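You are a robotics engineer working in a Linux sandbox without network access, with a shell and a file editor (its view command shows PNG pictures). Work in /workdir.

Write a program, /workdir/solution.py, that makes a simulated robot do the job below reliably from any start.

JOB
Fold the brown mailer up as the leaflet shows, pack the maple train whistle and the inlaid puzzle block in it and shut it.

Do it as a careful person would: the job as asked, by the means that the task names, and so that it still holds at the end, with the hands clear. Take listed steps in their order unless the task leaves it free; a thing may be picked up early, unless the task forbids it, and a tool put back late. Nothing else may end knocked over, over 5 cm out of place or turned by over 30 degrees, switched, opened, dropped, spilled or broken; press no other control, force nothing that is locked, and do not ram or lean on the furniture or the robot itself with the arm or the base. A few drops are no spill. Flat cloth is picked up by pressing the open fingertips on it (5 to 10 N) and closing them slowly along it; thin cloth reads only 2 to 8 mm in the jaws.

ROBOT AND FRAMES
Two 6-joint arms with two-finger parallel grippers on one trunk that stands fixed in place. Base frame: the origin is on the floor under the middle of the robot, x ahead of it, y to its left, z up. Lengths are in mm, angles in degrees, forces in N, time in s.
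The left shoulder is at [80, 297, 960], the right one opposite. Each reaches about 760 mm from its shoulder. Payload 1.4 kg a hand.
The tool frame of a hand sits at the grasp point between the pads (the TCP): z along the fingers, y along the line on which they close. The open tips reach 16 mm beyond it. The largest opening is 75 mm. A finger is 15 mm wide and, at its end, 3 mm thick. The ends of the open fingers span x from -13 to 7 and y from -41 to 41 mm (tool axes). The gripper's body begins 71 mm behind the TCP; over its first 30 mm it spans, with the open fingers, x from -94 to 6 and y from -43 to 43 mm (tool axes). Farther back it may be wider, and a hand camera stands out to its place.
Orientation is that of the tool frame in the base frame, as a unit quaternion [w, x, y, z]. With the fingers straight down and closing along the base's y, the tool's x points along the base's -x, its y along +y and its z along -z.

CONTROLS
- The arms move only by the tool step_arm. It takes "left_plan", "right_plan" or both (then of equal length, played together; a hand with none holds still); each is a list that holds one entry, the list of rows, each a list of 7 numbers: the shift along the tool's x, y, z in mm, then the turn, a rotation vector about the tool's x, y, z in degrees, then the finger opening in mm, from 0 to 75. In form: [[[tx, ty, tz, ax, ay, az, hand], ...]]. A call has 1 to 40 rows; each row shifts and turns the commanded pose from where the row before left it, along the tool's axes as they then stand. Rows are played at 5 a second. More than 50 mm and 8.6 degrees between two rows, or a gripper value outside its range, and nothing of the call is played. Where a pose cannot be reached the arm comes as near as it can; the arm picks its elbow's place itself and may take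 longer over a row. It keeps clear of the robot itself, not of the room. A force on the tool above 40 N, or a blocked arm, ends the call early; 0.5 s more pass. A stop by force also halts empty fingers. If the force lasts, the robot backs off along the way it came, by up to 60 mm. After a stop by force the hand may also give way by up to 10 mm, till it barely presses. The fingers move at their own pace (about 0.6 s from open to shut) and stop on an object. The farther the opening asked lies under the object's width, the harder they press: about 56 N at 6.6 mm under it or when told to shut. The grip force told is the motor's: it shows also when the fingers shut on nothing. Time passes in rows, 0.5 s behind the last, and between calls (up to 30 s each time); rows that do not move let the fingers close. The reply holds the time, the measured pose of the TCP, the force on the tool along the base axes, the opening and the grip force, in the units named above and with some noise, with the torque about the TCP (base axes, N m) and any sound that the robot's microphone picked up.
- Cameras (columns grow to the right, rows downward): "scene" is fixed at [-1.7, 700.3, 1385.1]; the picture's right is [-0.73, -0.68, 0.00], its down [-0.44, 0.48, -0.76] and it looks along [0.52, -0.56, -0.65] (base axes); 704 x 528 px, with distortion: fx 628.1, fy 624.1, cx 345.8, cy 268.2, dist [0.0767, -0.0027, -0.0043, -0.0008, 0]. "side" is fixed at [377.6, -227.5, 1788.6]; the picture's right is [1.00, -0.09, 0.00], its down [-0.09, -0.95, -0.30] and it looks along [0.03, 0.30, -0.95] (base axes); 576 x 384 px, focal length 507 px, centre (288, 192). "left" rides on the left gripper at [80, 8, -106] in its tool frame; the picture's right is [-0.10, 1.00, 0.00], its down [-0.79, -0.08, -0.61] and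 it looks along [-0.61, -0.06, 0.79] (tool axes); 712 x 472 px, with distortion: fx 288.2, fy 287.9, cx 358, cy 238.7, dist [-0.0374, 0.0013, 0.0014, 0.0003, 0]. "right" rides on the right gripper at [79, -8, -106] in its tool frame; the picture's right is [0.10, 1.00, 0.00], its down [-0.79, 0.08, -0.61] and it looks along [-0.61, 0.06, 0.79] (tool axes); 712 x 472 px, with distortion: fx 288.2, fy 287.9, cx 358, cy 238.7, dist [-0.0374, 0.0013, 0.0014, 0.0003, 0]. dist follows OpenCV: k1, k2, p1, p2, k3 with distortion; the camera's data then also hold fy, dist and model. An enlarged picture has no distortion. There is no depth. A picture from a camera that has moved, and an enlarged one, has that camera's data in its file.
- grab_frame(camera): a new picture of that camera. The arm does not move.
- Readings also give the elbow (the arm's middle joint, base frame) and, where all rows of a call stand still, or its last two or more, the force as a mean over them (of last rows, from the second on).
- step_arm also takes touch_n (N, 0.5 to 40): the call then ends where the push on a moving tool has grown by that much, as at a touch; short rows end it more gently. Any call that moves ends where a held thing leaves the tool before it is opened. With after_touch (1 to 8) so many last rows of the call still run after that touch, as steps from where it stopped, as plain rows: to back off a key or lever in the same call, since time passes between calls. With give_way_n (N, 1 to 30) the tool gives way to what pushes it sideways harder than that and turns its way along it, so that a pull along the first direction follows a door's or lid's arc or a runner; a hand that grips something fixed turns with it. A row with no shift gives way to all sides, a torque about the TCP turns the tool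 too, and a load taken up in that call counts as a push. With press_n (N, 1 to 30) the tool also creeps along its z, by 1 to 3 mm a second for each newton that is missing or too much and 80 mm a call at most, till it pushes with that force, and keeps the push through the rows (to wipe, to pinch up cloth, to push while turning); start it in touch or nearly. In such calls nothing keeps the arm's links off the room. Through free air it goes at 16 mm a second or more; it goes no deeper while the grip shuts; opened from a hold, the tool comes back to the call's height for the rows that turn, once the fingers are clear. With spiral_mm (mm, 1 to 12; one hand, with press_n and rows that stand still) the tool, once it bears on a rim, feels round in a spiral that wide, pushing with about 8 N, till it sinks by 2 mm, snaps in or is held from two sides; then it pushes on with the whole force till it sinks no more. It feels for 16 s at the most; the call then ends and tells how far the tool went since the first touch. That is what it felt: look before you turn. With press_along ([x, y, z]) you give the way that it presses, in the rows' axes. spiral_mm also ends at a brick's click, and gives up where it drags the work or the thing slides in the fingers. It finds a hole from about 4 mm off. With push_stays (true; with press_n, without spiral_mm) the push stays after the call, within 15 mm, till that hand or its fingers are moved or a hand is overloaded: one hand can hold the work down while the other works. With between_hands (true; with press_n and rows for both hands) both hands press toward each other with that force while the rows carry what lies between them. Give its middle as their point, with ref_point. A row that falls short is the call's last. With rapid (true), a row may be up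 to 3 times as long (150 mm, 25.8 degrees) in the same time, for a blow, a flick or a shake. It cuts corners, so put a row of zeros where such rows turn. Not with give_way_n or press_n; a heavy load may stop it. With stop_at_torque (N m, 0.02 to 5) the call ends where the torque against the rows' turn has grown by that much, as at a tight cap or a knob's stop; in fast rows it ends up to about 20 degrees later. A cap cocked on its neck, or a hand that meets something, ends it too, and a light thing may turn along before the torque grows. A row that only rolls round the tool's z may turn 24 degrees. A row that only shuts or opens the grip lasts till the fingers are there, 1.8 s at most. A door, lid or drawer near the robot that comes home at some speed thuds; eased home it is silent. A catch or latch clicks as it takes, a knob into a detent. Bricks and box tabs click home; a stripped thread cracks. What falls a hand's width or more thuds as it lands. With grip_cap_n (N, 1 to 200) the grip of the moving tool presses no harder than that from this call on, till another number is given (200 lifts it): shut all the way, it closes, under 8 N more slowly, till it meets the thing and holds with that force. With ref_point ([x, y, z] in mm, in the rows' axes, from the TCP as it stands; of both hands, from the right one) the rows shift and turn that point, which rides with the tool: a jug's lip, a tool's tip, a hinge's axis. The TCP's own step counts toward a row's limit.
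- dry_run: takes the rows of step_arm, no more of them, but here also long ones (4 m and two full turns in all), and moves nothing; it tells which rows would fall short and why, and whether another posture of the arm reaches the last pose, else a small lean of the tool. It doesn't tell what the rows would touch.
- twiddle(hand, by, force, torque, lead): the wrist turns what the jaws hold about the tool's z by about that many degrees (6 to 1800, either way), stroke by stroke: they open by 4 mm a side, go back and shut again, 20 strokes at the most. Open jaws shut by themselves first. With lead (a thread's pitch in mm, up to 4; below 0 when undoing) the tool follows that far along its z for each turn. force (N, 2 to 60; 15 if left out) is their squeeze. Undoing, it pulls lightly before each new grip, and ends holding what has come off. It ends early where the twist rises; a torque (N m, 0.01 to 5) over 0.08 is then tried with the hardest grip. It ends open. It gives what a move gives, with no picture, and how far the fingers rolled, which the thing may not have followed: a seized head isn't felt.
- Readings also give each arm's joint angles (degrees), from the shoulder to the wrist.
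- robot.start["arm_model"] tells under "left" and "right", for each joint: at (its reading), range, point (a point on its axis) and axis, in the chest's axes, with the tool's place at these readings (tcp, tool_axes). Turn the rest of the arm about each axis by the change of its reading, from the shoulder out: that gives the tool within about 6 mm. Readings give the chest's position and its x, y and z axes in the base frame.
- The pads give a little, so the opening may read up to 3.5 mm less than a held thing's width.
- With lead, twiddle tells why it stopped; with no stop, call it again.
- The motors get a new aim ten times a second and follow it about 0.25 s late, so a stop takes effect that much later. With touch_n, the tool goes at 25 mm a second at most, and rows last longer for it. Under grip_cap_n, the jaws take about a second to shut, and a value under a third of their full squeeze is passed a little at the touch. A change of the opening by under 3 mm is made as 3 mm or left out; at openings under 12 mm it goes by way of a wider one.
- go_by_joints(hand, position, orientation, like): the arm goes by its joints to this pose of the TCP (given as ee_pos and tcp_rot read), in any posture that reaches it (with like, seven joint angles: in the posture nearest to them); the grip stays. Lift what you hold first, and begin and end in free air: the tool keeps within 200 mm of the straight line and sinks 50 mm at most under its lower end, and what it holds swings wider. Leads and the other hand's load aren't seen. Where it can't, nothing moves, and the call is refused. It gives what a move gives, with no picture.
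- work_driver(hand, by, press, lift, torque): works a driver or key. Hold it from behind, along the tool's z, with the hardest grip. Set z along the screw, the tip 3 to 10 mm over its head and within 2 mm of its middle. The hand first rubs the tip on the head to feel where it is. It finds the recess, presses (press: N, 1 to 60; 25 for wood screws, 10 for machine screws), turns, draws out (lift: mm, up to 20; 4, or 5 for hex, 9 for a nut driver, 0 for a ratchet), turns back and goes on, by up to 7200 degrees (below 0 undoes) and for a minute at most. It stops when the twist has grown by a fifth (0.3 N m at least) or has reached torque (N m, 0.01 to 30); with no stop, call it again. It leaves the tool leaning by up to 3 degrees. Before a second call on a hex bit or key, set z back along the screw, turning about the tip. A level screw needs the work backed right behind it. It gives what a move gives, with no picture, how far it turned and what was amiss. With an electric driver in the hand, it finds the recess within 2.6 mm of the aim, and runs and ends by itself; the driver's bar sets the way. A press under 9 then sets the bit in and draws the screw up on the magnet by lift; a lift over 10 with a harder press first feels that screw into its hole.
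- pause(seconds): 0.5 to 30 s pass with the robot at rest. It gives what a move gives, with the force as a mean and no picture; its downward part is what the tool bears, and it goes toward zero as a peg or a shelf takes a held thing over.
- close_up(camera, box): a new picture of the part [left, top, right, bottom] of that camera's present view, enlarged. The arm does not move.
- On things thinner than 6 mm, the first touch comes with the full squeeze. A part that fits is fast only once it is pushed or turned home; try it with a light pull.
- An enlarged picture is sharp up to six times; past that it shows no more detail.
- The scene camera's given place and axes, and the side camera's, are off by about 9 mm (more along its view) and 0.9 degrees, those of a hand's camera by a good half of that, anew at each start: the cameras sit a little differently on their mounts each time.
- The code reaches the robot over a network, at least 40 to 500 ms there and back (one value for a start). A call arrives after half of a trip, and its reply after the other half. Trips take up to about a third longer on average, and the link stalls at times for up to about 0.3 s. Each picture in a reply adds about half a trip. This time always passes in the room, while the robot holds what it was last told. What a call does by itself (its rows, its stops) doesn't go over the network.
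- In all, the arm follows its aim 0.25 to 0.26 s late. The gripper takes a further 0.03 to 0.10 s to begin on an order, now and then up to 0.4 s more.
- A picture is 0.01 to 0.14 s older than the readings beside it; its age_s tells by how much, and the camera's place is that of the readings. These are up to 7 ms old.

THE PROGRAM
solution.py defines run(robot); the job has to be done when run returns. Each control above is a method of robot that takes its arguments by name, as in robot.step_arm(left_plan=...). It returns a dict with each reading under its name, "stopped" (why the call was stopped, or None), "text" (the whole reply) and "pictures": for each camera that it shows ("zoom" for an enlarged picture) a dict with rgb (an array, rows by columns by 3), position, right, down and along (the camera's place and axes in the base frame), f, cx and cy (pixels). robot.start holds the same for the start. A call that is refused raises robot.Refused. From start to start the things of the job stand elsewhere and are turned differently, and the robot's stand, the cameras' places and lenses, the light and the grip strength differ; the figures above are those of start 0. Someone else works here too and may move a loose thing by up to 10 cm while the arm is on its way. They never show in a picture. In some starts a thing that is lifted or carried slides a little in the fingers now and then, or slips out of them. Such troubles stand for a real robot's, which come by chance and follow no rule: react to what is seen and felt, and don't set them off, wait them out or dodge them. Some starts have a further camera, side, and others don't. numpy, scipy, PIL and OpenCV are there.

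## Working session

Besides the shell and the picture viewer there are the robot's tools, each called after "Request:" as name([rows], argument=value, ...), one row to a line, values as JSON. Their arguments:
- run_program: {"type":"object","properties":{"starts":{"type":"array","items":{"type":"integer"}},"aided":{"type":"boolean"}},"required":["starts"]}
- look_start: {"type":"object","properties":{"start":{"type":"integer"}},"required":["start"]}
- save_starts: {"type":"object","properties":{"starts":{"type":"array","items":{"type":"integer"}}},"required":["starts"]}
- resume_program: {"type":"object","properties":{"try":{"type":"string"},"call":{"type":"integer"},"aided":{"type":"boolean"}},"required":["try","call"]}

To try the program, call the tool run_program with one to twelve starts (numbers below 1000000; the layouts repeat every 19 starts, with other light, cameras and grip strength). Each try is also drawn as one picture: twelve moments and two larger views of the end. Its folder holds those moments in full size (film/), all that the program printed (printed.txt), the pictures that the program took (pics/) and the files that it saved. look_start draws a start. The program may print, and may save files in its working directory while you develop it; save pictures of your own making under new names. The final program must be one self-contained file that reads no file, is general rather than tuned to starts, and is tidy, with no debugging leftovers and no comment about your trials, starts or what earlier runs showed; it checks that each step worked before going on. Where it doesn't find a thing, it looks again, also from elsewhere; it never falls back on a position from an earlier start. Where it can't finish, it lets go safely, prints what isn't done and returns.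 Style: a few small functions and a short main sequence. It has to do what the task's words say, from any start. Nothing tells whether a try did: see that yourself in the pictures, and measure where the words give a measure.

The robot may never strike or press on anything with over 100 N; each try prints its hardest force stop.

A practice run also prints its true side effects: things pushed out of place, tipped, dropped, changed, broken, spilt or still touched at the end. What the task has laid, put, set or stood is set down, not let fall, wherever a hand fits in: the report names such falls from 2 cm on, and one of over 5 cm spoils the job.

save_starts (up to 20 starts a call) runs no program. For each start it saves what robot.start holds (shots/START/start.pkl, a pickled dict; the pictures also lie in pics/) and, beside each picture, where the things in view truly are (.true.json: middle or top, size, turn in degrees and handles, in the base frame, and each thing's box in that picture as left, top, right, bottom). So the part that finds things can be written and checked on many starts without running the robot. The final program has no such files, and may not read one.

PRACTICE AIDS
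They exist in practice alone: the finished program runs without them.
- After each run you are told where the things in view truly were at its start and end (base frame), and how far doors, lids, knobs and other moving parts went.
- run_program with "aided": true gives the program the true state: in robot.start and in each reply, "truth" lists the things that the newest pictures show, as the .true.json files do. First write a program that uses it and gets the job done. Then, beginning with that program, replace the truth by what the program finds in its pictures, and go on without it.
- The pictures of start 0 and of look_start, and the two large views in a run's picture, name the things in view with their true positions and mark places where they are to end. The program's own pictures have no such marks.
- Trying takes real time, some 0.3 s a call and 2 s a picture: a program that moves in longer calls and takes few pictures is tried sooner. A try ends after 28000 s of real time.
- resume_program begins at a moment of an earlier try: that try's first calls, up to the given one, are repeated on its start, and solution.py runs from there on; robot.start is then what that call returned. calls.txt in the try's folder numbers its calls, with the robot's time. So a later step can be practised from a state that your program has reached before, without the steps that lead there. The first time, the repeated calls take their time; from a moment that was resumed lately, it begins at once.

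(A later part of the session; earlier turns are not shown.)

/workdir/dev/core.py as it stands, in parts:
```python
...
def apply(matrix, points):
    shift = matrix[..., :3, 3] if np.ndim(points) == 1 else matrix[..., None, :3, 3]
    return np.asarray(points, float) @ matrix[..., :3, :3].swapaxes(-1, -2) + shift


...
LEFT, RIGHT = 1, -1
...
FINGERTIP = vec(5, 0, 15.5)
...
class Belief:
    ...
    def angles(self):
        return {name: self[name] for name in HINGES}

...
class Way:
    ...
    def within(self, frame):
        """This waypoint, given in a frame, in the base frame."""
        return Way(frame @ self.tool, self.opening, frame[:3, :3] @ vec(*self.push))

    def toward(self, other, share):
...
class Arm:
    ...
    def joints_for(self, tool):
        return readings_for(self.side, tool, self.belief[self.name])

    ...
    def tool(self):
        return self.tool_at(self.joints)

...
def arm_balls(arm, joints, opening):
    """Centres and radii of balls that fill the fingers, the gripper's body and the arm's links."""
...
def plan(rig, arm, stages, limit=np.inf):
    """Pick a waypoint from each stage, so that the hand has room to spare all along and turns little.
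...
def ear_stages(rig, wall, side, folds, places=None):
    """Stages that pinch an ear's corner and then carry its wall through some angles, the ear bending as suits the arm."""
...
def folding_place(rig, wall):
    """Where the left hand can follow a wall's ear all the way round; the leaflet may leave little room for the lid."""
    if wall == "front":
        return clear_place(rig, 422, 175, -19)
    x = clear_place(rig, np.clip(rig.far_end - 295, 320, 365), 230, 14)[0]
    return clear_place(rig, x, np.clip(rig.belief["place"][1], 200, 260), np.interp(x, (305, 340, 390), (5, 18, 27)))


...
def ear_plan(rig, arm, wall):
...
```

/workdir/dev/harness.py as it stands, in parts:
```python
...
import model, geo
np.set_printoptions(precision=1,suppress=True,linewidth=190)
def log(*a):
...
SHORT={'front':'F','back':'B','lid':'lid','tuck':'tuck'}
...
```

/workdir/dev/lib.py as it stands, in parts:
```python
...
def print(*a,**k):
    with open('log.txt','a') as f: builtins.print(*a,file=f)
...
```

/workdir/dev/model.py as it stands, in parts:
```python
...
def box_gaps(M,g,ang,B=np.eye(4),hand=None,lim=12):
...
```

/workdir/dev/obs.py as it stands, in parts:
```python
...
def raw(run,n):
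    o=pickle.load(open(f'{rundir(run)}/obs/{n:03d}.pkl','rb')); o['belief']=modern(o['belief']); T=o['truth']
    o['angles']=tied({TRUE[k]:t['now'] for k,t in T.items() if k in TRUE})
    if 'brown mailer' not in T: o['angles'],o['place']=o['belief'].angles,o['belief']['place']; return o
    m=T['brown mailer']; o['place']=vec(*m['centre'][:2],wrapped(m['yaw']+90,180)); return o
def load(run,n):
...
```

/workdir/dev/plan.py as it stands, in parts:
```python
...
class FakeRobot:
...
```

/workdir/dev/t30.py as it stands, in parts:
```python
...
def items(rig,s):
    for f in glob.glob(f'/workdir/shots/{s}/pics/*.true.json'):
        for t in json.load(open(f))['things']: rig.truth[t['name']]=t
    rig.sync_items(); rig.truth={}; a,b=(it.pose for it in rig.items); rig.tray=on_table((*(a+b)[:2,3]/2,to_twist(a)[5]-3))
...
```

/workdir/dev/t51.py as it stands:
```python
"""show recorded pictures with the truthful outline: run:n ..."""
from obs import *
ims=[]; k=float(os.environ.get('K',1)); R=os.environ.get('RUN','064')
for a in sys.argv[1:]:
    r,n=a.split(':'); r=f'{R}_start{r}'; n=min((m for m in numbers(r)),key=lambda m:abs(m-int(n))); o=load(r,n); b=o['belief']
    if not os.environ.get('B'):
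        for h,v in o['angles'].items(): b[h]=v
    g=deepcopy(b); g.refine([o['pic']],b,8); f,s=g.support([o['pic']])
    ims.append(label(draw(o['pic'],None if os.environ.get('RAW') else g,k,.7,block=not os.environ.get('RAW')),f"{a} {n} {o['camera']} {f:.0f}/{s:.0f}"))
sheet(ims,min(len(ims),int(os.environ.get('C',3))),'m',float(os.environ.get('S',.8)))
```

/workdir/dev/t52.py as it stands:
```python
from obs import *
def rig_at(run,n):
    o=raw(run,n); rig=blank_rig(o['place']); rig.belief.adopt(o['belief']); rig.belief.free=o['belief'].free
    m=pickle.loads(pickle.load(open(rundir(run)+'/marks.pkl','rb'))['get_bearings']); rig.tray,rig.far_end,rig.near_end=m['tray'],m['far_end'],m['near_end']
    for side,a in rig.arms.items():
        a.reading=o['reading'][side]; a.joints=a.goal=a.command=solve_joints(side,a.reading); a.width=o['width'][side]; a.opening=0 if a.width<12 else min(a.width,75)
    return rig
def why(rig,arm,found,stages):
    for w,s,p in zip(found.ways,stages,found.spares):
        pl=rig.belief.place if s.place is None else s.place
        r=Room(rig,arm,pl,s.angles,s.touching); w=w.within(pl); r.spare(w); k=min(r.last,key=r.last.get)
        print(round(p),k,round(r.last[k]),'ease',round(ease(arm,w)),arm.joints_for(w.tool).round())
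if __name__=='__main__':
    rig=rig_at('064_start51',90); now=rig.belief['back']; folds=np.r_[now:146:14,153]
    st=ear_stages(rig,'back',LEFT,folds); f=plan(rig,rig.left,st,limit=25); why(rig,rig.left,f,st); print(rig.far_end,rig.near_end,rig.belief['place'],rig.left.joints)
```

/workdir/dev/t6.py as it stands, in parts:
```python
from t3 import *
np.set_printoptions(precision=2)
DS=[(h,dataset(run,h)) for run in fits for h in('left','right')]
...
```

```bash
cd /workdir/dev; cat obs.py | head -60; cat > t70.py <<'EOF'
from t52 import *
rig=rig_at('071_start1931',69); print(rig.belief['place'],rig.far_end,rig.near_end,rig.belief['left back ear'],rig.belief['back'])
now=rig.belief['back']; folds=np.r_[now:146:14,153]
for lim in (25,):
    st=ear_stages(rig,'back',LEFT,folds); f=plan(rig,rig.left,st,limit=lim); why(rig,rig.left,f,st); print(f.cost)
print(folding_place(rig,'back'))
EOF
python3 t70.py; ls ../runs/071_start1931/obs | head -30 | tr '\n' ' '
```

```text
"""recorded pictures with their truth"""
from plan import *
import types
@cache
def rundir(run): return glob.glob(f'/workdir/runs/{run}*')[0]
@cache
def files(d):
    ns=sorted(int(f[:-4]) for f in os.listdir(d+'/obs')); fs=sorted((f for f in glob.glob(d+'/pics/*.png') if not os.path.basename(f).startswith('000')),key=lambda f:int(os.path.basename(f).split('_')[0]))
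    assert len(fs)>=len(ns),(len(fs),len(ns))
    return dict(zip(ns,fs[-len(ns):]))
def modern(old):
    if 'shake' not in old.slots: return old
    b=Belief(); i=np.concatenate([old.slots[k] for k in b.slots]); j=np.concatenate([b.slots[k][:len(old.slots[k])] for k in b.slots])
    b.mean[j]=old.mean[i]; b.covariance[np.ix_(j,j)]=old.covariance[np.ix_(i,i)]; return b
def raw(run,n):
    o=pickle.load(open(f'{rundir(run)}/obs/{n:03d}.pkl','rb')); o['belief']=modern(o['belief']); T=o['truth']
    o['angles']=tied({TRUE[k]:t['now'] for k,t in T.items() if k in TRUE})
    if 'brown mailer' not in T: o['angles'],o['place']=o['belief'].angles,o['belief']['place']; return o
    m=T['brown mailer']; o['place']=vec(*m['centre'][:2],wrapped(m['yaw']+90,180)); return o
def load(run,n):
    o=raw(run,n); cam=o['camera']; data=dict(o['data']); data['rgb']=cv2.imread(files(rundir(run))[n])[...,::-1].copy()
    b=o['belief']; arms={}
    for side in HAND:
        a=arms[HAND[side]]=Arm.__new__(Arm); a.side,a.name,a.belief,a.reading,a.width,a.load=side,HAND[side],b,o['reading'][side],o['width'][side],o.get('load',{}).get(side,np.zeros((0,4))); a.joints=solve_joints(side,a.reading)
    p=o['pic']=Picture(cam,data,arms.get(cam)); o['arms']=arms
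    for a in arms.values():
        if a.name!=cam:
            c,r=arm_balls(a,a.joints,a.width); p.block(apply(inverse(b.camera(p)),c),r)
        else: p.block(apply(inverse(b.camera(p))@a.tool,a.load[:,:3]),a.load[:,3])
    return o
def numbers(run): return sorted(int(f[:-4]) for f in os.listdir(rundir(run)+'/obs'))
@cache
def heads(run): return [(n,(o:=pickle.load(open(f'{rundir(run)}/obs/{n:03d}.pkl','rb')))['camera'],o['why']) for n in numbers(run)]
def truthful(o):
    b=copy.deepcopy(o['belief']); b.reset('place',o['place'],.5)
    for k,v in o['angles'].items(): b.reset(k,v,.3)
    return b
def draw(pic,b=None,k=1,gamma=1,outline=None,block=False):
    im=(255*(pic.data['rgb'][...,::-1]/255.)**gamma).astype(np.uint8)
    if block: im[pic.blocked>0]=im[pic.blocked>0]//2+(60,0,0)
    im=cv2.resize(im,None,fx=k,fy=k,interpolation=cv2.INTER_CUBIC)
    if b is not None or outline is not None:
        ol=outline or b.outline(pic); ol.weights=ol.weights*pic.shows(ol.pixels); ol=ol.seen(); ev=evidence(pic,ol)
        for i,q in enumerate(ol.pixels): cv2.circle(im,tuple(np.round((q+.5)*k-.5).astype(int)),1,(0,0,255) if ev[i]<0 else (0,200,0) if ol.free[i] else (255,120,0),-1)
    return im
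def sheet(ims,c,name='m',scale=1):
    h=max(i.shape[0] for i in ims); w=max(i.shape[1] for i in ims); ims=[cv2.copyMakeBorder(i,0,h-i.shape[0],0,w-i.shape[1],0) for i in ims]
    while len(ims)%c: ims.append(ims[0]*0)
    im=np.vstack([np.hstack(ims[i:i+c]) for i in range(0,len(ims),c)])
    cv2.imwrite(f'/workdir/my/{name}.png',cv2.resize(im,None,fx=scale,fy=scale,interpolation=cv2.INTER_AREA))
def label(im,t): cv2.putText(im,str(t),(4,18),0,0.6,(0,0,255),2); return im
RUNS=[os.path.basename(d) for d in sorted(glob.glob('/workdir/runs/'+os.environ.get('RUN','064')+'*'))]
006.pkl 009.pkl 011.pkl 013.pkl 015.pkl 017.pkl 020.pkl 022.pkl 024.pkl 026.pkl 028.pkl 030.pkl 032.pkl 034.pkl 037.pkl 048.pkl 051.pkl 053.pkl 055.pkl 065.pkl 068.pkl 070.pkl 072.pkl 089.pkl 092.pkl 094.pkl 096.pkl 106.pkl 109.pkl 111.pkl Traceback (most recent call last):
  File "/workdir/dev/t70.py", line 2, in <module>
    rig=rig_at('071_start1931',69); print(rig.belief['place'],rig.far_end,rig.near_end,rig.belief['left back ear'],rig.belief['back'])
  File "/workdir/dev/t52.py", line 3, in rig_at
    o=raw(run,n); rig=blank_rig(o['place']); rig.belief.adopt(o['belief']); rig.belief.free=o['belief'].free
  File "/workdir/dev/obs.py", line 16, in raw
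    o=pickle.load(open(f'{rundir(run)}/obs/{n:03d}.pkl','rb')); o['belief']=modern(o['belief']); T=o['truth']
                  ~~~~^^^^^^^^^^^^^^^^^^^^^^^^^^^^^^^^^^^^^^^
FileNotFoundError: [Errno 2] No such file or directory: '/workdir/runs/071_start1931/obs/069.pkl'
```

```bash
cd /workdir/dev; grep -h -A1 'pinch left\|pinch right' ../runs/06[89]*/log.txt ../runs/07*/log.txt | grep '^pinch' | awk '{c=$NF; if (c>8) print}' | cut -c1-140 | head -50; echo; grep -h '^ear ' ../runs/06[89]*/log.txt ../runs/07*/log.txt | awk '{c=$NF; if (c>7.0) print}' | cut -c1-140 | head -40
```

```text
pinch left [ 2. -0. 10. 25. 25. 25.  9. -5.] 12.7
pinch left [10. -1. 10. 16. 16. 16. 13.  2. -4.  1. 12. 10. -5.] 17.3
pinch left [-1. -2.  7. 23. 23. 23. 20.  6.] 13.7
pinch left [ 9. -1. 10. 16. 16. 16. 10.  1. -4.  1. 12.  9.  1.] 12.8
pinch left [ 5.  0. 11. 24. 24. 24. 24. 24. 24.] 8.8
pinch left [-4. -3.  2. 18. 18. 15. 12.  8.  4.] 22.5
pinch left [10. -1. 10. 16. 16. 16. 16.  5. -3.  1. 12. 15.  0.] 11.8
pinch left [-4. -3.  2. 18. 18. 15. 12.  8.  4.] 22.8
pinch left [15.  2. 10. 16. 16. 16. 16.  4. -4.  1. 12. 14. -1.] 12.4
pinch left [-4. -4.  3. 19. 19. 15. 12.  8.  3.] 22.7
pinch left [10. -1. 10. 16. 16. 16. 16.  7. -3.  1. 12. 16. -3.] 13.5
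pinch left [-3. -2.  4. 18. 18. 15. 12.  8.  4.] 17.7
pinch left [14.  1. 10. 16. 16. 16. 16.  8. -3.  1. 12. 16.  5.] 10.6
pinch left [ 1. -2.  5. 23. 23. 23. 23. 11.] 11.4
pinch left [10. -1. 10. 16. 16. 16. 16.  5. -3.  1. 12. 12. -1.] 12.7
pinch left [ 7.  3. 17. 25. 25. 25. 11. -5.] 8.9
pinch left [ 3.  1.  4.  4.  5.  7.  8.  9. 11. 11. 11.] 11.6
pinch left [17.  3. 10. 16. 16. 16. 10. -1. -5.  1. 11.  4. -5.] 17.9
pinch left [14.  2. 10. 16. 16. 16. 16.  8. -2.  1. 12. 16. -2.] 12.0
pinch left [ 2.  0. 11. 25. 25. 25. 12. -3.] 8.9
pinch left [1. 5. 5. 4. 4. 5. 6. 8. 9. 9. 9.] 8.8
pinch right [-6.  1.  1.  8. -1.  9.  5.  9. 11.  9. 11.  9.  6.  9.  0.] 12.6
pinch left [ 6. -4.  5. 16. 16. 16. 14.  3. -4.  1. 12. 10. -5.] 18.7
pinch left [ 3.  3. 17. 25. 25. 25.  9. -5.] 9.0
pinch left [-1.  3.  4.  4.  4.  5.  6.  7.  9. 10. 10. 10.] 10.3
pinch left [10. -1. 10. 16. 16. 16. 10.  2. -4.  1. 12.  9. -7.] 21.6
pinch left [-4. -4.  4. 16. 16. 16. 12.  9.  3.] 19.3
pinch left [11. -0. 10. 16. 16. 16. 16.  7. -3.  1. 12. 16. -5.] 17.2
pinch left [-1. -2.  6. 23. 23. 21. 18.  4.] 9.6
pinch left [13.  0. 10. 16. 16. 16. 16.  5. -3.  1. 12. 11. -4.] 13.8
pinch left [-0. -2.  4. 23. 23. 23. 23. 12.] 11.3
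pinch left [16.  3. 10. 16. 16. 16. 14.  4. -3.  1. 12. 11.  1.] 10.7
pinch left [10. -1. 10. 16. 16. 16. 15.  3. -3.  1. 12. 11. -6.] 19.5
pinch left [-3. -3.  6. 21. 18. 15. 12.  8.  5.] 21.3
pinch left [10. -1. 10. 16. 16. 16. 16.  6. -3.  1. 12. 15. -3.] 14.3
pinch left [-2. -1.  6. 23. 23. 23. 23. 12.] 9.1
pinch left [ 9. -2. 10. 16. 16. 16. 16.  5. -3.  1. 12. 13. -3.] 14.1
pinch left [ 2.  2. 17. 28. 28. 28. 27.  1.  1.] 16.0
pinch left [ 1. -1.  6. 23. 23. 23. 23. 13.] 9.0
pinch left [-3. -3.  4. 18. 15. 12.  8.  5.  1.] 22.2
pinch left [10. -1. 10. 16. 16. 16. 14.  3. -4.  1. 12. 10. -4.] 15.7
pinch left [ 2.  0. 10. 25. 25. 25.  4. -6.] 15.7
pinch left [12.  0. 10. 16. 16. 16. 15.  4. -3.  1. 12. 12. -2.] 12.7
pinch left [ 2. -3. 10. 24. 24. 24. 24. 24. 24.] 12.9
pinch left [-4. -3.  2. 19. 19. 15. 12.  8.  4.] 23.1
pinch left [17.  3. 10. 16. 16. 16. 16.  5. -3.  1. 12. 14. -2.] 11.6
pinch left [-4. -5.  3. 19. 19. 15. 12.  8.  5.] 24.6
pinch left [11. -1. 10. 16. 16. 16. 16.  4. -3.  1. 12. 14. -2. -8.] 30.2

ear [28. 11. 21. 16. 22. 26. 19.  8.  3. 14. 19.] 8.357683171585546
ear [-1.  4. 20. 17. 20. 26. 21. 15. 10. 24. 21.] 7.22516744008203
ear [19.  9. 22. 24. 27. 30. 22.  9.  4. 15. 20.] 8.247129123273464
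ear [18.  6. 14. 10. 15. 27. 22. 13.  8. 25. 17.] 8.039213833997282
ear [18.  2. 19. 17. 19. 26. 22. 13.  9. 25. 20.] 8.657086609395494
ear [12.  1.  9. 22. 26. 25. 14. 12.  7. 20. 25.] 10.228019550487788
ear [ 8.  3.  8. 21. 27. 31. 28. 24. 10. 34. 46.] 9.02369960915242
ear [-1.  3. 19. 17. 19. 26. 22. 13.  9. 25. 22.] 7.559474156050267
ear [21. 14. 22. 24. 28. 30. 24.  9.  5. 15. 21.] 8.19983537420679
ear [-0.  3.  3. 17. 19. 25. 21. 14.  9. 24. 24.] 7.0558040790113274
ear [15.  5. 23. 24. 27. 30. 24.  9.  5. 16. 21.] 8.764046644938539
ear [17.  3. 19. 17. 20. 26. 22. 15. 11. 25. 18.] 8.553184686941197
ear [12.  6. 22. 24. 27. 30. 26. 10.  6. 17. 22.] 8.340295423090483
ear [ 5. 12.  8. 10. 15. 26. 22. 13.  9. 26. 11.] 9.372705562740839
ear [18.  7. 12. 23. 26. 19.  8.  8.  3. 14. 19.] 9.936311728514129
ear [ 5. 11.  8. 10. 15. 27. 22. 14. 10. 26. 12.] 9.400516506880129
ear [19.  9. 11. 23. 24. 17. 21.  8.  6.  7. 11.] 10.320651478949973
ear [ 3. 10.  6. 11. 16. 28. 22. 14. 10. 25.  9.] 9.603485483052532
ear [19. 10. 22. 18. 22. 25. 20. 10.  5. 16. 21.] 8.212840879011093
ear [10.  8. 11. 25. 29. 31. 22. 17.  9. 30. 44.] 8.69552190693304
ear [16.  7. 24. 24. 27. 29. 20. 10.  7. 18. 23.] 8.097946141048254
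ear [ 3.  6.  3.  5. 28. 23. 16. 21. 14. 21. 26.] 8.351964203437428
ear [ 2.  1. 10. 18. 15. 15.  6.  7.  2. 14. 19.] 12.770362270335909
ear [12. -5.  3. 17. 22. 23. 18. 22. 17. 23. 15.] 19.223282255846172
ear [14.  3. 10. 10. 12. 11. 11.  4. -2. 10. 18.] 11.958828069529023
ear [ 3. 10.  5. 11. 16. 28. 21. 15. 10. 19. 19.] 9.718570793170192
ear [17.  6. 15. 10. 16. 20. 11. 11.  8. 19. 24.] 9.72882849546915
ear [ 7. 12.  9. 10. 14. 26. 21. 13.  9. 25. 15.] 9.292445012033735
ear [16.  3. 13. 10. 16. 15.  6.  7.  3. 14. 19.] 10.425578080292112
ear [15.  7. 14. 11. 16. 28. 22. 14. 10. 25. 15.] 9.127028173042001
ear [ 7.  3. 24. 24. 27. 29. 19. 11.  6. 20. 25.] 8.437370614960454
ear [10.  3. 13. 25. 27. 31. 24. 22.  9. 32. 48.] 8.875747801855406
ear [10.  0.  3. 10. 15. 18.  9. 10.  5. 17. 22.] 12.700355765366433
ear [15.  9. 14. 11. 16. 28. 21. 14. 10. 24. 18.] 9.081761561601692
ear [ 7.  2. 12. 17. 16. 16.  7.  8.  4. 15. 20.] 11.811215031154228
ear [16.  1.  8. 17. 20. 26. 22. 15. 10. 25. 15.] 11.552354757927592
ear [15.  5. 22. 17. 23. 26. 24.  9.  5. 16. 21.] 8.289498164944597
ear [11.  4.  7. 21. 29. 31. 23. 16.  9. 31. 43.] 8.90029511149627
ear [ 4.  4.  3. 12. 17. 19.  9. 10.  6. 17. 22.] 7.311270133284511
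ear [23.  7.  8.  4.  2. 15.  8.  5. 10. 15. 39.] 9.933652593922956
```

```bash
cd /workdir/dev; cat > t70.py <<'EOF'
from t52 import *
rig=rig_at('071_start1931',72); print(rig.belief['place'],rig.far_end,rig.near_end,rig.belief['left back ear'],rig.belief['back'])
for a in rig.arms.values(): a.goal=a.joints=PARKED
now=rig.belief['back']; folds=np.r_[now:146:14,153]
for lim in (25,12):
    st=ear_stages(rig,'back',LEFT,folds); f=plan(rig,rig.left,st,limit=lim); why(rig,rig.left,f,st); print(f.cost)
    w=f.ways[0].within(rig.belief.place); c,r=arm_balls(rig.left,rig.left.joints_for(w.tool),32); print((c[:,2]-r-TABLE).round()[32:]); print(w.tool.round(2))
print(folding_place(rig,'back'))
EOF
python3 t70.py; sed -n 1,36p ../runs/071_start1931/log.txt | grep -v learn | cut -c1-200; awk '$1>=71 && $1<=76' ../runs/071_start1931/trace.txt | cut -c1-260; RUN=071 B=1 C=2 python3 t51.py 1931:72 1924:249
```

```text
[362.5 207.5  21.3] 657.8920951617345 211.75601119955243 24.223156804250998 -0.4737557351642565
-4 table 8 ease 1 [-22.  75.  50.  86.  69. -15.]
-5 table -5 ease 10 [-18.  71.  61.  77.  68. -12.]
3 left wing 19 ease 8 [-17.  68.  61.  79.  67. -11.]
19 left wing 19 ease 30 [-16.  51.  86.  57.  67. -10.]
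19 left wing 19 ease 50 [-16.  36. 106.  37.  69.  -9.]
15 left wing 15 ease 50 [-17.  25. 124.  18.  65. -13.]
12 left wing 12 ease 35 [-19.  16. 139.  -1.  61. -19.]
8 left wing 8 ease 21 [-21.  13. 153. -22.  56. -25.]
5 left wing 5 ease 10 [-24.  18. 164. -48.  50. -31.]
24.558198459087727
[ 56.  42.  29.  68.  54.  41.  80.  66.  53.  92.  78.  65.  63.  90. 118. 117. 128. 140. 140. 201. 213. 225. 237. 248. 298. 271. 243. 216. 188. 161. 128.  68.  97.]
[[ -0.9  -0.3  -0.3 411.6]
 [ -0.1   0.8  -0.5 390.9]
 [  0.5  -0.4  -0.8 770.3]
 [  0.    0.    0.    1. ]]
1 table 12 ease 6 [-30.  70.  62.  81.  49. -34.]
-1 table -1 ease 15 [-26.  68.  71.  72.  47. -30.]
13 table 17 ease 18 [-25.  64.  74.  69.  50. -25.]
22 left wing 22 ease 37 [-25.  50.  94.  50.  50. -25.]
22 left wing 22 ease 46 [-25.  37. 112.  31.  49. -26.]
22 left wing 22 ease 45 [-26.  27. 128.  12.  48. -27.]
22 left wing 22 ease 30 [-27.  20. 144. -10.  46. -28.]
9 left inner 9 ease 16 [-28.  19. 158. -38.  44. -28.]
6.1824976089834545
[ 78.  54.  29.  84.  60.  35.  90.  66.  41.  96.  72.  47.  60.  81. 102. 100. 106. 112. 106. 208. 222. 237. 252. 267. 311. 278. 244. 211. 178. 144. 114.  52.  79.]
[[ -1.   -0.2  -0.1 401.9]
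 [ -0.1   0.6  -0.8 392.7]
 [  0.2  -0.8  -0.6 777.1]
 [  0.    0.    0.    1. ]]
[362.9 207.5  22.1]
resync left [-0.1 -0.3  0.2  0.   0.1 -0. ]
resync right [ 0.  -0.5  0.1 -0.  -0.2 -0.1]
[34] spot tray 0.93 [ 374.2 -180.2] -45
gauge [-4.4  2.4  0.2]
MARK get_bearings 35 t=117  | [367. 205. -21.] z741 t0 07:40
--- raise_wall back
[37] glance 202/211 [0.3 0.8 0.5] 
pry left [32. 28. 28. 31. 31. 14. 26. 33.] 5.0
[43] caught l[ 84.2 121.7   0.4] F[ 1  2 16] w61/9  | [368. 208. -21.] z742 t0
[44] leant l[ 85.1 105.4  24.2] F[ 0  2 12] w50/8 Lb=55 | [366. 203. -21.] z742 t0
[53] t=174 seen 0.94 Lb=23 | [363. 206. -21.] 
--- raise_wall back
[55] glance 199/203 [ 0.3 -0.2 -0.9] 
pinch left [ 3.  2. 14. 16. 16. 16. 16. 16. 16.] 1.8
[59] shut l[ 85.9 118.9  15.9] F[ 3  4 -1] w2/56 Lb=34 | [369. 206. -21.] z742 t0
[60] dragged l[ 86.6 118.7  17.9] F[ 2  0 -2] w2/56 Lb=33 | [365. 204.  21.] z743 t1
[62] away l[ 70.3 153.8  40.7] F[-1  0 -1] w32/0 Lb=25 | [365. 204.  21.] z742 t0
[70] t=227 seen 0.93 Lb=24 | [363. 207.  21.] 
--- raise_wall back
[72] glance 293/309 [ 0.9 -0.  -0.7] 
pinch left [-4. -5.  3. 19. 19. 15. 12.  8.  5.] 24.6
   >> 78 stopped in row 5 (left hand): the force on the tool passed its limit at 40 N (the readings are from after the stop); the commanded pose is now the measured one
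71 ['approach', 'travel'] l goal [-21.9  74.5  49.6  85.6  69.4 -15.4] cmd [ 0.2 -0.  -0.2  0.2 -0.3 -0.3] got [-0.  -0.9 -0.4 -3.4  0.1 -0.1] real [ 0.   0.  -0.1  0.  -0.1  0. ] F [-4. -2.  1.] T [0.19, -0.35, 0.0] w32
73 ['pinch', 'approach'] l goal [-21.8  74.5  49.7  85.8  69.5 -15.3] cmd [ 0.2 -0.1 -0.1  0.2 -0.2 -0.2] got [-0.1 -0.6 -0.8 -3.3  0.  -0.1] real [-0.  -0.1  0.2 -0.1 -0.1 -0.1] F [1. 1. 1.] T [0.18, -0.29, -0.01] w32
74 ['settle', 'settle'] l goal [-21.8  74.5  49.7  85.8  69.5 -15.3] cmd [ 0.2  0.3  0.5  1.2 -0.2 -0.1] got [-0.  -0.9  0.6 -3.4 -0.2  0.1] real [ 0.1 -0.  -0.   0.1  0.1 -0. ] F [-4. -2.  3.] T [0.19, -0.32, -0.04] w32
75 ['settle', 'settle'] l goal [-21.8  74.5  49.7  85.8  69.5 -15.3] cmd [ 0.2  1.  -0.   1.2 -0.1 -0.1] got [-0.  -0.9  0.7 -3.5 -0.2  0.1] real [ 0.1 -0.  -0.1  0.  -0.  -0. ] F [-4. -1.  4.] T [0.21, -0.44, 0.0] w32
76 ['settle', 'settle'] l goal [-21.8  74.5  49.7  85.8  69.5 -15.3] cmd [ 0.3  1.7 -0.5  1.2  0.1 -0.2] got [-0.  -0.9  0.8 -3.6  0.   1. ] real [ 0.   0.1 -0.2  0.1  0.1  0. ] F [-15.  -6.   8.] T [0.6, -1.22, 0.06] w32
```

```bash
cd /workdir/dev; cat > t71.py <<'EOF'
from obs import *
import re
print(FakeRobot.start['arm_model']['left'] if 0 else [ (j['range']) for j in FakeRobot.start['arm_model']['left']['joints']] if 'joints' in FakeRobot.start['arm_model']['left'] else FakeRobot.start['arm_model']['left'])
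for d in sorted(glob.glob('/workdir/runs/06[8]*')+glob.glob('/workdir/runs/07*')):
    m=pickle.load(open(d+'/marks.pkl','rb')); b=pickle.loads(m[list(m)[-1]])['belief']
    out=[]
    for l in open(d+'/trace.txt'):
        g=re.search(r'^(\d+) .*\] (\w) goal \[(.*?)\] cmd \[(.*?)\] got \[(.*?)\].* T \[(.*?)\]',l)
        n,s=int(g[1]),g[2]; goal,cmd,got=(np.array(g[k].split(),float) for k in (3,4,5)); T=np.array(g[6].split(','),float)
        e=b['left' if s=='l' else 'right'][:6]
        q=goal+got; t=q+e
        for j in range(6):
            if goal[j]+e[j]>JOINT_HIGH[j]-1 or goal[j]+e[j]<JOINT_LOW[j]+1: out.append((s,j+1,n,round(goal[j]+cmd[j],1),round(q[j],1),round(t[j],1),round(np.linalg.norm(T),1)))
    print(d[-9:],b['left'][:6],b['right'][:6])
    seen=set()
    for o in sorted(out,key=lambda o:-abs(o[3]-o[4])):
        if o[:2] not in seen: seen.add(o[:2]); print('     ',*o)
EOF
python3 t71.py
```

```text
{'at': [30.53, 14.71, 0.0, 93.98, 71.04, 89.58, 30.38], 'range': [[-148.0, 173.0], [-88.0, 118.0], [0.0, 0.0], [2.0, 175.0], [-88.0, 88.0], [2.0, 178.0], [-118.0, 118.0]], 'point': [[60.0, 300.0, -40.9], [77.2, 289.8, 0.0], [77.2, 289.8, 0.0], [134.9, 255.8, 255.4], [351.4, 128.1, 233.7], [385.8, 107.9, 159.9], [351.8, 127.6, 124.4]], 'axis': [[0.0, 0.0, -1.0], [0.508, 0.8614, 0.0], [0.0, 0.0, 0.0], [0.508, 0.8614, 0.0], [0.508, 0.8614, 0.0], [0.8614, -0.508, 0.0049], [-0.0005, 0.0088, 1.0]], 'slides': [False, False, False, False, False, False, False], 'tcp': [307.8, 126.6, -6.6], 'tool_axes': [[-1.0, 0.0027, -0.0005], [0.0027, 1.0, -0.0088], [0.0005, -0.0088, -1.0]]}
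start1900 [-0.6 -0.5  0.   0.3 -0.5  0.5] [-1.  -0.5  0.2  2.4 -1.5  0.5]
      l 4 179 87.0 86.1 86.4 0.0
start1904 [-0.8 -0.4 -0.1  2.6 -2.1 -4.6] [-0.9 -0.3 -0.   3.8 -1.3  3.2]
      r 3 635 32.6 26.7 26.7 0.1
      r 4 635 82.4 83.7 87.5 0.1
      l 4 230 87.0 86.3 88.9 0.1
      l 6 28 -112.6 -112.1 -116.7 0.1
start1905 [-0.7 -0.4 -0.5  2.3 -0.4  4.2] [-1.  -0.4 -0.5  6.7 -0.8  1.2]
      l 4 681 87.0 85.3 87.6 0.1
start1909 [-0.5 -0.5 -0.3  1.9  0.3 -2.7] [-0.4 -0.4 -0.3 -4.1 -1.   2.7]
      l 4 234 87.0 86.4 88.3 0.1
start1911 [-0.6 -0.4  0.   1.4 -0.7 -1. ] [ 0.3 -1.   0.2  0.8  2.   2.4]
      l 4 76 85.1 85.5 86.9 0.0
start1912 [-0.6 -0.6  0.2  3.5 -0.2  1.4] [-0.6 -0.9 -0.  -0.4 -0.7  0.4]
      l 4 98 87.0 82.5 86.0 0.3
start1914 [ 0.1 -0.9  0.4 -2.   1.4  0.1] [-0.2 -1.   0.4 -1.6  1.2 -0.7]
start1915 [-0.  -0.4  0.2 -4.   0.5  0.2] [-0.2 -0.9  0.  -0.5  1.8  1.3]
start1901 [-0.2 -0.5  0.1  0.9  1.2  0.1] [-0.3 -0.7 -0.7 -4.1  0.  -3.3]
      r 3 521 32.3 29.6 28.9 0.0
      l 4 193 86.3 86.7 87.6 0.0
start1902 [-1.  -0.7 -0.2 -1.6 -2.8 -3.6] [-0.6 -0.9 -0.  -3.6  0.5 -4.3]
      r 5 132 3.0 3.4 3.9 0.0
start1903 [-0.7 -0.5  0.  -0.4 -1.   0.4] [-0.7 -0.5 -0.3  2.9 -1.6  1. ]
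      l 4 163 87.0 86.4 86.0 0.0
start1906 [-1.2 -0.3 -0.2  3.7 -1.6  2.2] [-0.7 -0.6  0.1  0.4 -0.4 -0.3]
      l 4 78 87.0 82.4 86.1 0.3
start1907 [-0.5 -0.6  0.3 -2.1 -0.1 -1.2] [-0.3 -0.5 -0.4 -1.7  0.7 -3.2]
start1908 [-0.4 -0.6  0.   1.2 -1.8 -1.3] [-0.3 -0.8 -0.9  1.9  1.3 -2.6]
      l 4 200 87.0 86.5 87.7 0.0
start1910 [-0.3 -0.6 -0.8  0.6  0.6  0.4] [-0.1 -0.7 -0.1 -1.6  0.5  1.2]
      l 4 177 87.0 87.0 87.6 0.0
start1913 [-0.6 -0.8 -0.3  4.5 -2.5  3.2] [-0.9 -0.4  0.3  3.  -1.  -1.1]
      l 4 77 87.0 81.6 86.1 0.5
start1916 [-0.9 -0.6  0.5  0.7 -3.1 -3.1] [-0.5 -1.1  0.2  0.1  1.4  2.3]
      l 4 189 86.9 86.5 87.2 0.1
start1917 [-0.2 -0.8  0.2  2.6  2.4  0. ] [-0.4 -0.7  0.4 -2.  -2.3 -2.1]
start1918 [-0.1 -0.6 -0.2 -0.2  1.7  2.7] [-0.6 -0.8 -0.3 -0.4 -1.8 -2.5]
      l 4 180 87.0 87.0 86.8 0.0
start1919 [-0.5 -0.6  0.1  0.6 -0.9  1.1] [-1.1 -0.3  0.3  2.5 -1.7  0.7]
      l 4 199 87.0 86.9 87.5 0.0
      l 3 82 174.0 174.0 174.1 0.2
start1924 [-0.6 -0.3 -0.5  2.3 -0.5  4.8] [-0.8 -0.5  0.   6.5 -0.7  1.7]
      l 4 73 86.4 85.7 88.0 0.1
start1931 [-0.7 -0.6  0.2  3.4 -0.3  1. ] [-0.6 -0.9 -0.1 -0.2 -0.8  1. ]
      r 3 529 30.8 25.6 25.5 0.0
      l 4 76 87.0 82.2 85.6 1.4
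```

```bash
cd /workdir/dev; cat > t72.py <<'EOF'
from obs import *
import re
for d in sorted(glob.glob('/workdir/runs/06[48]*')+glob.glob('/workdir/runs/07*')):
    if not os.path.exists(d+'/trace.txt'): continue
    m=pickle.load(open(d+'/marks.pkl','rb')); b=pickle.loads(m[list(m)[-1]])['belief']
    out=[]
    for l in open(d+'/trace.txt'):
        g=re.search(r'^(\d+) .*\] (\w) goal \[(.*?)\] cmd \[(.*?)\] got \[(.*?)\].* T \[(.*?)\]',l)
        n,s=int(g[1]),g[2]; goal,cmd,got=(np.array(g[k].split(),float) for k in (3,4,5)); T=np.array(g[6].split(','),float)
        e=b['left' if s=='l' else 'right'][:6]
        q=goal+got; t=q+e
        if goal[3]+e[3]+cmd[3]>86.5: out.append((round(goal[3]+cmd[3]-q[3],1),s,n,'off',round(e[3],1),'read',round(q[3],1),'true',t.round(1)))
    seen=set()
    for o in sorted(out,key=lambda o:-o[0]):
        k=(o[1],round(o[-1][5]/40))
        if k not in seen: seen.add(k); print(d[-7:],*o)
EOF
python3 t72.py | sort -k2 -n -r | head -50
```

```text
art1913 5.4 l 77 off 4.5 read 81.6 true [-16.6  69.7  57.   86.1  75.3 -24. ]
art1913 5.0 l 182 off 4.5 read 82.0 true [-23.1  66.8  60.9  86.5  60.8  21. ]
art1931 4.8 l 76 off 3.4 read 82.2 true [-22.5  73.   50.7  85.6  69.2 -13.3]
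art1906 4.6 l 78 off 3.7 read 82.4 true [-22.2  72.7  51.3  86.1  64.8 -17. ]
art1912 4.5 l 98 off 3.5 read 82.5 true [-22.5  71.9  52.9  86.   69.1 -13.8]
art1912 4.4 l 409 off 3.5 read 81.4 true [-18.2  68.   43.4  84.9  70.8  50.9]
art1931 3.5 l 184 off 3.4 read 83.5 true [-21.1  67.5  59.1  86.9  60.5  21.9]
art1906 3.3 l 179 off 3.7 read 83.7 true [-19.5  66.3  62.8  87.4  58.9  23.3]
art1931 2.0 l 180 off 3.4 read 83.7 true [-17.   65.4  63.1  87.1  70.2 101.9]
art1905 1.7 l 681 off 2.3 read 85.3 true [ 21.7  47.8  33.8  87.6  60.5 -63.3]
art1900 0.9 l 179 off 0.3 read 86.1 true [-24.5  64.3  67.1  86.4  55.8  27.1]
art1905 0.8 l 97 off 2.3 read 85.8 true [-19.2  72.7  50.1  88.1  71.5  -8.6]
art1924 0.7 l 73 off 2.3 read 85.7 true [-18.9  72.7  48.9  88.   72.1  -9.2]
art1917 0.7 l 131 off 2.6 read 83.4 true [-29.8  73.8  55.5  86.   48.1 -30.4]
art1904 0.7 l 230 off 2.6 read 86.3 true [-30.3  66.2  63.5  88.9  57.4  23.3]
art1909 0.6 l 234 off 1.9 read 86.4 true [-20.6  64.7  65.1  88.3  56.3  26. ]
art1903 0.6 l 163 off -0.4 read 86.4 true [-24.2  64.7  66.2  86.   55.7  27.3]
art1924 0.5 l 199 off 2.3 read 86.5 true [-20.3  66.1  62.4  88.8  55.6  26.8]
art1908 0.5 l 200 off 1.2 read 86.5 true [-26.8  64.9  64.3  87.7  58.9  22.6]
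art1916 0.4 l 189 off 0.7 read 86.5 true [-21.8  64.9  65.5  87.2  56.6  26. ]
art1909 0.4 l 93 off 1.9 read 86.3 true [-20.6  72.1  50.2  88.2  72.   -9.2]
art1919 0.1 l 199 off 0.6 read 86.9 true [-22.7  65.9  63.   87.5  56.7  24.8]
art1905 0.1 l 219 off 2.3 read 86.3 true [-19.3  66.8  59.6  88.6  58.9  24. ]
art1918 0.0 l 180 off -0.2 read 87.0 true [-20.4  66.5  61.6  86.8  56.4  26.2]
art1911 0.0 l 74 off 1.4 read 85.8 true [-21.6  72.   52.7  87.2  68.3 -13.2]
art1910 0.0 l 177 off 0.6 read 87.0 true [-21.1  66.8  60.   87.6  55.9  26.7]
art1911 -0.1 l 179 off 1.4 read 86.8 true [-19.2  64.6  65.9  88.2  59.2  23.7]
art1901 -0.4 l 193 off 0.9 read 86.7 true [-21.1  63.8  67.5  87.6  58.3  24. ]
art1913 -0.8 l 627 off 4.5 read 83.7 true [ 22.9  41.2  42.1  88.2  71.2 -62.3]
```

View /workdir/my/m.png

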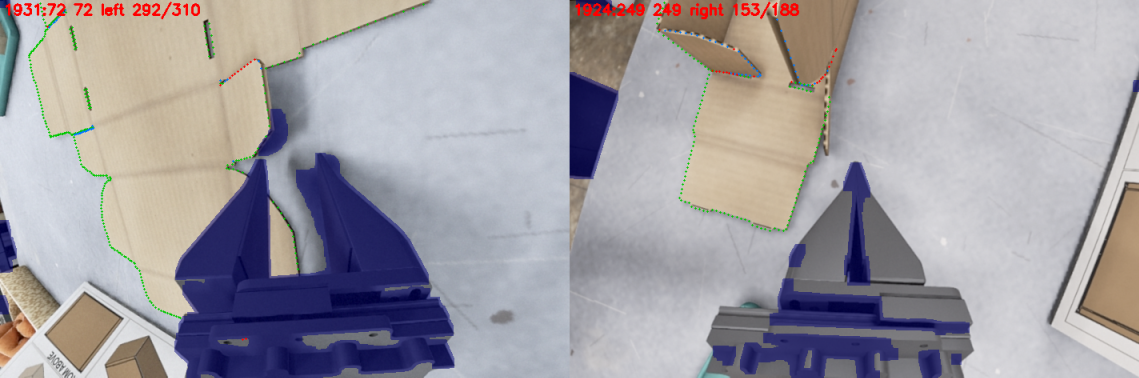

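```bash
cd /workdir/dev; cat > t73.py <<'EOF'
from t52 import *
def show(run,n,side,wall):
    rig=rig_at(run,n); arm=rig.arms[side]; o=raw(run,n); print({SHORT[k]:round(v) for k,v in rig.belief.angles.items() if abs(v)>2},{SHORT[k]:round(v) for k,v in o['angles'].items() if abs(v)>2})
    f=ear_plan(rig,arm,wall); print(np.round(f.spares),f.cost)
    ang={SHORT[k]:v for k,v in rig.belief.angles.items()}
    for a,b in list(zip(f.ways,f.ways[1:]))[:5]:
        for s in (0,.25,.5,.75):
            w=a.toward(b,s); g=model.box_gaps(w.tool,0,ang,np.eye(4),None,12)
            print(s,apply(w.tool,FINGERTIP).round(),w.tool[:3,2].round(2),w.tool[:3,0].round(1),{k:v for k,v in g.items() if k in('RW','LW','B','lid','Rb','Lb')})
show('071_start1924',247,RIGHT,'back')
EOF
sed -i 's/np.set_printoptions(precision=1/np.set_printoptions(precision=2/' harness.py; python3 t73.py; sed -i 's/np.set_printoptions(precision=2/np.set_printoptions(precision=1/' harness.py
```

```text
{'F': 89, 'B': 79, 'lid': 4, 'Lb': -5, 'Rf': 86, 'Rb': -13} {'F': 87, 'B': 81, 'Lf': -2, 'Lb': -3, 'Rf': 93, 'Rb': -13}
[ 6.  2.  7. 18. 14. 17.  9. 10.  5. 16. 22.] 6.254570492331727
0 [ 105. -155.   66.] [-0.21  0.61 -0.77] [-0.3  0.7  0.6] {}
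0.25 [ 102. -146.   55.] [-0.21  0.61 -0.77] [-0.3  0.7  0.6] {}
0.5 [  99. -138.   45.] [-0.21  0.61 -0.77] [-0.3  0.7  0.6] {}
0.75 [  96. -130.   34.] [-0.21  0.61 -0.77] [-0.3  0.7  0.6] {}
0 [  93. -121.   24.] [-0.21  0.61 -0.77] [-0.3  0.7  0.6] {}
0.25 [  89. -124.   24.] [-0.21  0.6  -0.77] [-0.4  0.7  0.6] {'Rb': (8.1, 'f-', [8, -6, -8])}
0.5 [  84. -127.   25.] [-0.21  0.59 -0.78] [-0.4  0.7  0.6] {'Rb': (3.5, 'f-', [8, -6, -8])}
0.75 [  80. -129.   26.] [-0.21  0.58 -0.79] [-0.4  0.7  0.6] {'Rb': (-0.2, 'f-', [5, -5, -5])}
0 [  76. -132.   27.] [-0.21  0.57 -0.79] [-0.5  0.6  0.6] {'Rb': (-1.5, 'f-', [6, -3, 13])}
0.25 [  71. -132.   28.] [-0.15  0.56 -0.81] [-0.5  0.7  0.6] {'Rb': (-1.5, 'f+', [6, 4, 0])}
0.5 [  67. -132.   29.] [-0.09  0.56 -0.83] [-0.5  0.7  0.5] {'Rb': (-1.5, 'f+', [-4, 2, 15])}
0.75 [  62. -133.   29.] [-0.02  0.55 -0.84] [-0.6  0.7  0.5] {'Rb': (0.0, 'f+', [-13, 4, 6])}
0 [  58. -133.   30.] [ 0.04  0.54 -0.84] [-0.6  0.7  0.4] {'Rb': (4.5, 'f+', [-14, 4, 4])}
0.25 [  53. -131.   31.] [ 0.1   0.5  -0.86] [-0.6  0.7  0.3] {'Rb': (8.2, 'f+', [-18, 4, 0])}
0.5 [  49. -129.   32.] [ 0.15  0.47 -0.87] [-0.7  0.7  0.3] {'RW': (11.4, 'plate', [6, 43, -71])}
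0.75 [  44. -127.   33.] [ 0.2   0.43 -0.88] [-0.7  0.7  0.2] {}
0 [  40. -124.   33.] [ 0.26  0.4  -0.88] [-0.7  0.7  0.1] {}
0.25 [  38. -121.   34.] [ 0.27  0.4  -0.88] [-0.7  0.7  0.1] {}
0.5 [  35. -118.   34.] [ 0.28  0.4  -0.87] [-0.6  0.8  0.1] {}
0.75 [  32. -114.   35.] [ 0.29  0.41 -0.87] [-0.6  0.8  0.2] {}
```

```bash
cd /workdir/dev; python3 - <<'EOF'
import numpy as np,glob
np.set_printoptions(precision=2,suppress=True,linewidth=150)
T=np.vstack([np.loadtxt(f) for f in glob.glob('/workdir/runs/06[8]*/trim.txt')+glob.glob('/workdir/runs/07*/trim.txt')])
d=T[:,7:13]; print(len(T)); print(np.percentile(d,[0,.5,2,10,50,90,98,99.5,100],axis=0))
EOF
grep -h -B3 'swept' ../runs/06[8]*/log.txt ../runs/07*/log.txt | grep swept | awk '{print}' | grep -v '\[-' | sed 's/F=.*B=/B=/' | cut -c1-110 | head -50
```

```text
835
[[-1.31 -2.87 -4.29 -3.91 -1.3  -2.09]
 [-1.18 -2.52 -3.69 -2.56 -0.96 -1.24]
 [-0.66 -2.   -2.55 -1.88 -0.81 -0.94]
 [-0.35 -0.9  -1.25 -1.09 -0.56 -0.49]
 [ 0.1   0.36 -0.09 -0.02 -0.08  0.03]
 [ 0.49  1.08  1.1   0.94  0.41  0.54]
 [ 1.08  1.74  2.24  1.83  0.82  1.16]
 [ 1.81  2.49  3.14  4.12  1.92  2.23]
 [ 2.3   3.15  3.94  5.42  2.67  3.41]]
[301] swept l[49.4 63.4 31.9] F[ 0  1 -1] w0/43 
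[350] swept l[48.7 64.9 33.1] F[ 1  1 -1] w0/45 
[282] swept r[ 83.  -93.3  38.4] F[  0 -12   5] w0/42 
[346] swept l[53.2 62.2 37.9] F[ 1  1 -1] w0/37 
[345] swept l[76.2 88.4 34.9] F[ 0  5 -1] w0/41 
[357] swept l[45.9 63.2 34.6] F[0 1 1] w0/41 
[288] swept l[47.7 61.9 29.6] F[ 1  1 -1] w0/44 
[413] swept l[30.6 58.3 43.1] F[ 1  1 -1] w0/38 
[331] swept l[52.5 65.  34.2] F[ 0  1 -1] w0/38 
[263] swept r[ 60.4 -89.8  40.6] F[ 0 -6  3] w0/39 
[325] swept l[49.3 64.7 31.9] F[ 1  1 -1] w0/39 
[306] swept l[62.1 85.7 37.2] F[ 3  9 -2] w0/38 Lf=91 Lb=80 LW=9 Rf=96 Rb=91 | [410. 189.  -6.] z742 t1
[293] swept l[51.2 65.9 26.8] F[ 1  2 -1] w0/38 B=71 Lf=91 Lb=156 Rf=94 Rb=92 | [408. 201.  -1.] z741 t0
[286] swept l[49.9 64.8 32.5] F[ 0  1 -1] w0/39 B=73 Lf=92 Lb=152 Rf=92 Rb=90 | [407. 213.   1.] z741 t0
[300] swept l[46.6 60.5 34.2] F[ 1  1 -1] w0/43 B=72 Lf=90 Lb=154 Rf=92 Rb=89 | [413. 196.   1.] z741 t0
[312] swept l[48.9 63.5 32.7] F[ 1  1 -1] w0/40 B=72 Lf=92 Lb=154 Rf=92 Rb=89 | [397. 196.  -1.] z741 t0
[313] swept l[46.7 62.3 27.9] F[ 1  2 -1] w0/45 B=76 Lf=88 Lb=156 Rf=94 Rb=93 | [407. 262.   1.] z741 t0
[283] swept l[47.1 62.7 27.7] F[ 1  1 -1] w0/41 B=75 Lf=93 Lb=155 Rf=98 Rb=91 | [412. 200.   0.] z741 t0
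[312] swept l[49.8 64.5 35.1] F[ 1  2 -1] w0/42 B=72 Lf=94 Lb=155 Rf=92 Rb=91 | [400. 219.  -2.] z741 t0
[299] swept l[72.8 86.8 37.2] F[ 1  6 -1] w0/44 Lf=90 Lb=67 Rf=91 Rb=92 | [419. 194.  -2.] z742 t0
[322] swept l[53.3 65.8 36.1] F[ 1  1 -1] w0/40 B=68 Lf=90 Lb=151 Rf=93 Rb=94 | [438. 196.   1.] z741 t0
[289] swept l[50.3 62.3 31.7] F[ 0  1 -1] w0/40 B=73 Lf=92 Lb=155 Rf=90 Rb=91 | [404. 188.  -1.] z741 t0
[341] swept l[49.4 63.7 32.2] F[ 1  1 -1] w0/41 B=72 Lf=91 Lb=152 Rf=93 Rb=91 | [394. 219.  -3.] z741 t0
[252] swept r[ 76.3 -74.3  51.9] F[ 0 -6  3] w0/40 Lb=-3 Rf=92 Rb=-9 RW=57 | [414. 209.   6.] z741 t0
[266] swept r[ 79.5 -93.   50.7] F[ 0 -9  6] w0/40 Lb=-3 Rf=92 RW=128 | [408. 203.   3.] z741 t0
[280] swept r[  98.2 -109.    68.7] F[  0 -20   9] w0/41 B=113 lid=4 Lb=-3 Rf=92 RW=110 | [436. 255.  15.] z74
[297] swept r[ 80.7 -93.3  57.5] F[ 0 -9  5] w0/36 B=77 Rf=92 RW=133 | [416. 213.   4.] z741 t0
[310] swept l[48.7 62.1 32.5] F[ 0  1 -1] w0/43 B=73 Lf=89 Lb=156 Rf=90 Rb=89 | [408. 195.   0.] z741 t0
```

```bash
cd /workdir/runs; for d in 064* 068* 070* 071*; do awk -v d=${d:9} '/^--- fold_ear/{w=$3" "$4} /^ear /{e=$0} /swept/{if (w ~ /back/) {s=$0; p=1}} /seen/{if(p){match(s,/[lr]\[[^]]*\] F\[[^]]*\]/); a=substr(s,RSTART,RLENGTH); k=(w ~ /right/)?"Rb":"Lb"; match($0,k"=-?[0-9]+"); r=substr($0,RSTART,RLENGTH); split(r,rr,"="); sub(/\] .*/,"]",e); if (rr[2]<80) print d,substr(e,5),a,r; else n++; p=0}} END{if(n!=2) print d,"ok",n}' $d/log.txt; done | cut -c1-130; grep -c 'fold_ear.*back' 064*/log.txt 068*/log.txt 070*/log.txt 071*/log.txt | awk -F: '{s+=$2} END{print s, NR}'
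```

```text
41 [33. 12. 22. 17. 22. 25. 24.  7.  3. 14. 19.] r[ 61.9 -88.2  31.7] F[-1 -8  3] Rb=40
44 [ 9.  9. 16. 25. 30. 31. 27. 22.  8. 33. 46.] l[73.6 88.  37.3] F[0 6 0] Lb=40
46 [17.  4. 17. 10. 12. 14. 14.  5.  0. 11. 16.] r[ 71.8 -96.2  41.8] F[ -1 -10   2] 
48 [14.  5. 21. 16. 23. 29. 24. 11.  7. 18. 23.] r[ 63.4 -87.1  35.8] F[-2 -8  3] Rb=37
51 [15.  4. 22. 24. 27. 29. 19.  7.  3. 14. 19.] r[ 63.1 -87.1  35.1] F[-2 -7  2] Rb=37
1900 [28. 11. 21. 16. 22. 26. 19.  8.  3. 14. 19.] r[ 61.4 -88.4  31.4] F[-1 -7  3] Rb=38
1904 [19.  9. 22. 24. 27. 30. 22.  9.  4. 15. 20.] r[ 66.7 -84.3  37.7] F[-1 -8  3] Rb=39
1905 [17.  1.  9. 17. 16. 15.  6.  7.  3. 14. 20.] r[ 83.  -93.3  38.4] F[  0 -12   5] 
1909 [ 8.  3.  8. 21. 27. 31. 28. 24. 10. 34. 46.] l[76.2 88.4 34.9] F[ 0  5 -1] Lb=41
1914 [15.  5. 23. 24. 27. 30. 24.  9.  5. 16. 21.] r[ 63.7 -87.2  29.7] F[-2 -8  3] Rb=38
1915 [12.  6. 22. 24. 27. 30. 26. 10.  6. 17. 22.] r[ 60.4 -89.8  40.6] F[ 0 -6  3] Rb=38
1901 [ 5. 11.  8. 10. 15. 27. 22. 14. 10. 26. 12.] l[62.1 85.7 37.2] F[ 3  9 -2] Lb=47
1903 [19. 10. 22. 18. 22. 25. 20. 10.  5. 16. 21.] r[ 61.8 -89.6  28.7] F[-1 -7  3] Rb=41
1906 [16.  7. 24. 24. 27. 29. 20. 10.  7. 18. 23.] r[ 62.7 -87.1  37.9] F[-2 -7  2] Rb=37
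1916 [10.  3. 13. 25. 27. 31. 24. 22.  9. 32. 48.] l[72.8 86.8 37.2] F[ 1  6 -1] Lb=40
1919 [15.  5. 22. 17. 23. 26. 24.  9.  5. 16. 21.] r[ 65.7 -84.7  38.3] F[-2 -8  3] Rb=37
1924 [ 4.  4.  3. 12. 17. 19.  9. 10.  6. 17. 22.] r[ 76.3 -74.3  51.9] F[ 0 -6  3] Rb=-10
1924 [23.  7.  8.  4.  2. 15.  8.  5. 10. 15. 39.] r[ 79.5 -93.   50.7] F[ 0 -9  6] 
1924 [16. 11.  9.  9. 22. 15.  4.  1.  4. 13. 29.] r[  98.2 -109.    68.7] F[  0 -20   9] 
1924 [ 5. 10. 15.  8. 11.  9.  6.  2.  5. 13. 29.] r[ 80.7 -93.3  57.5] F[ 0 -9  5] 
1924 ok 
1931 [12.  4. 23. 24. 27. 30. 21. 11.  6. 17. 23.] r[ 64.3 -87.3  37.6] F[-1 -7  2] Rb=38
79 30
```

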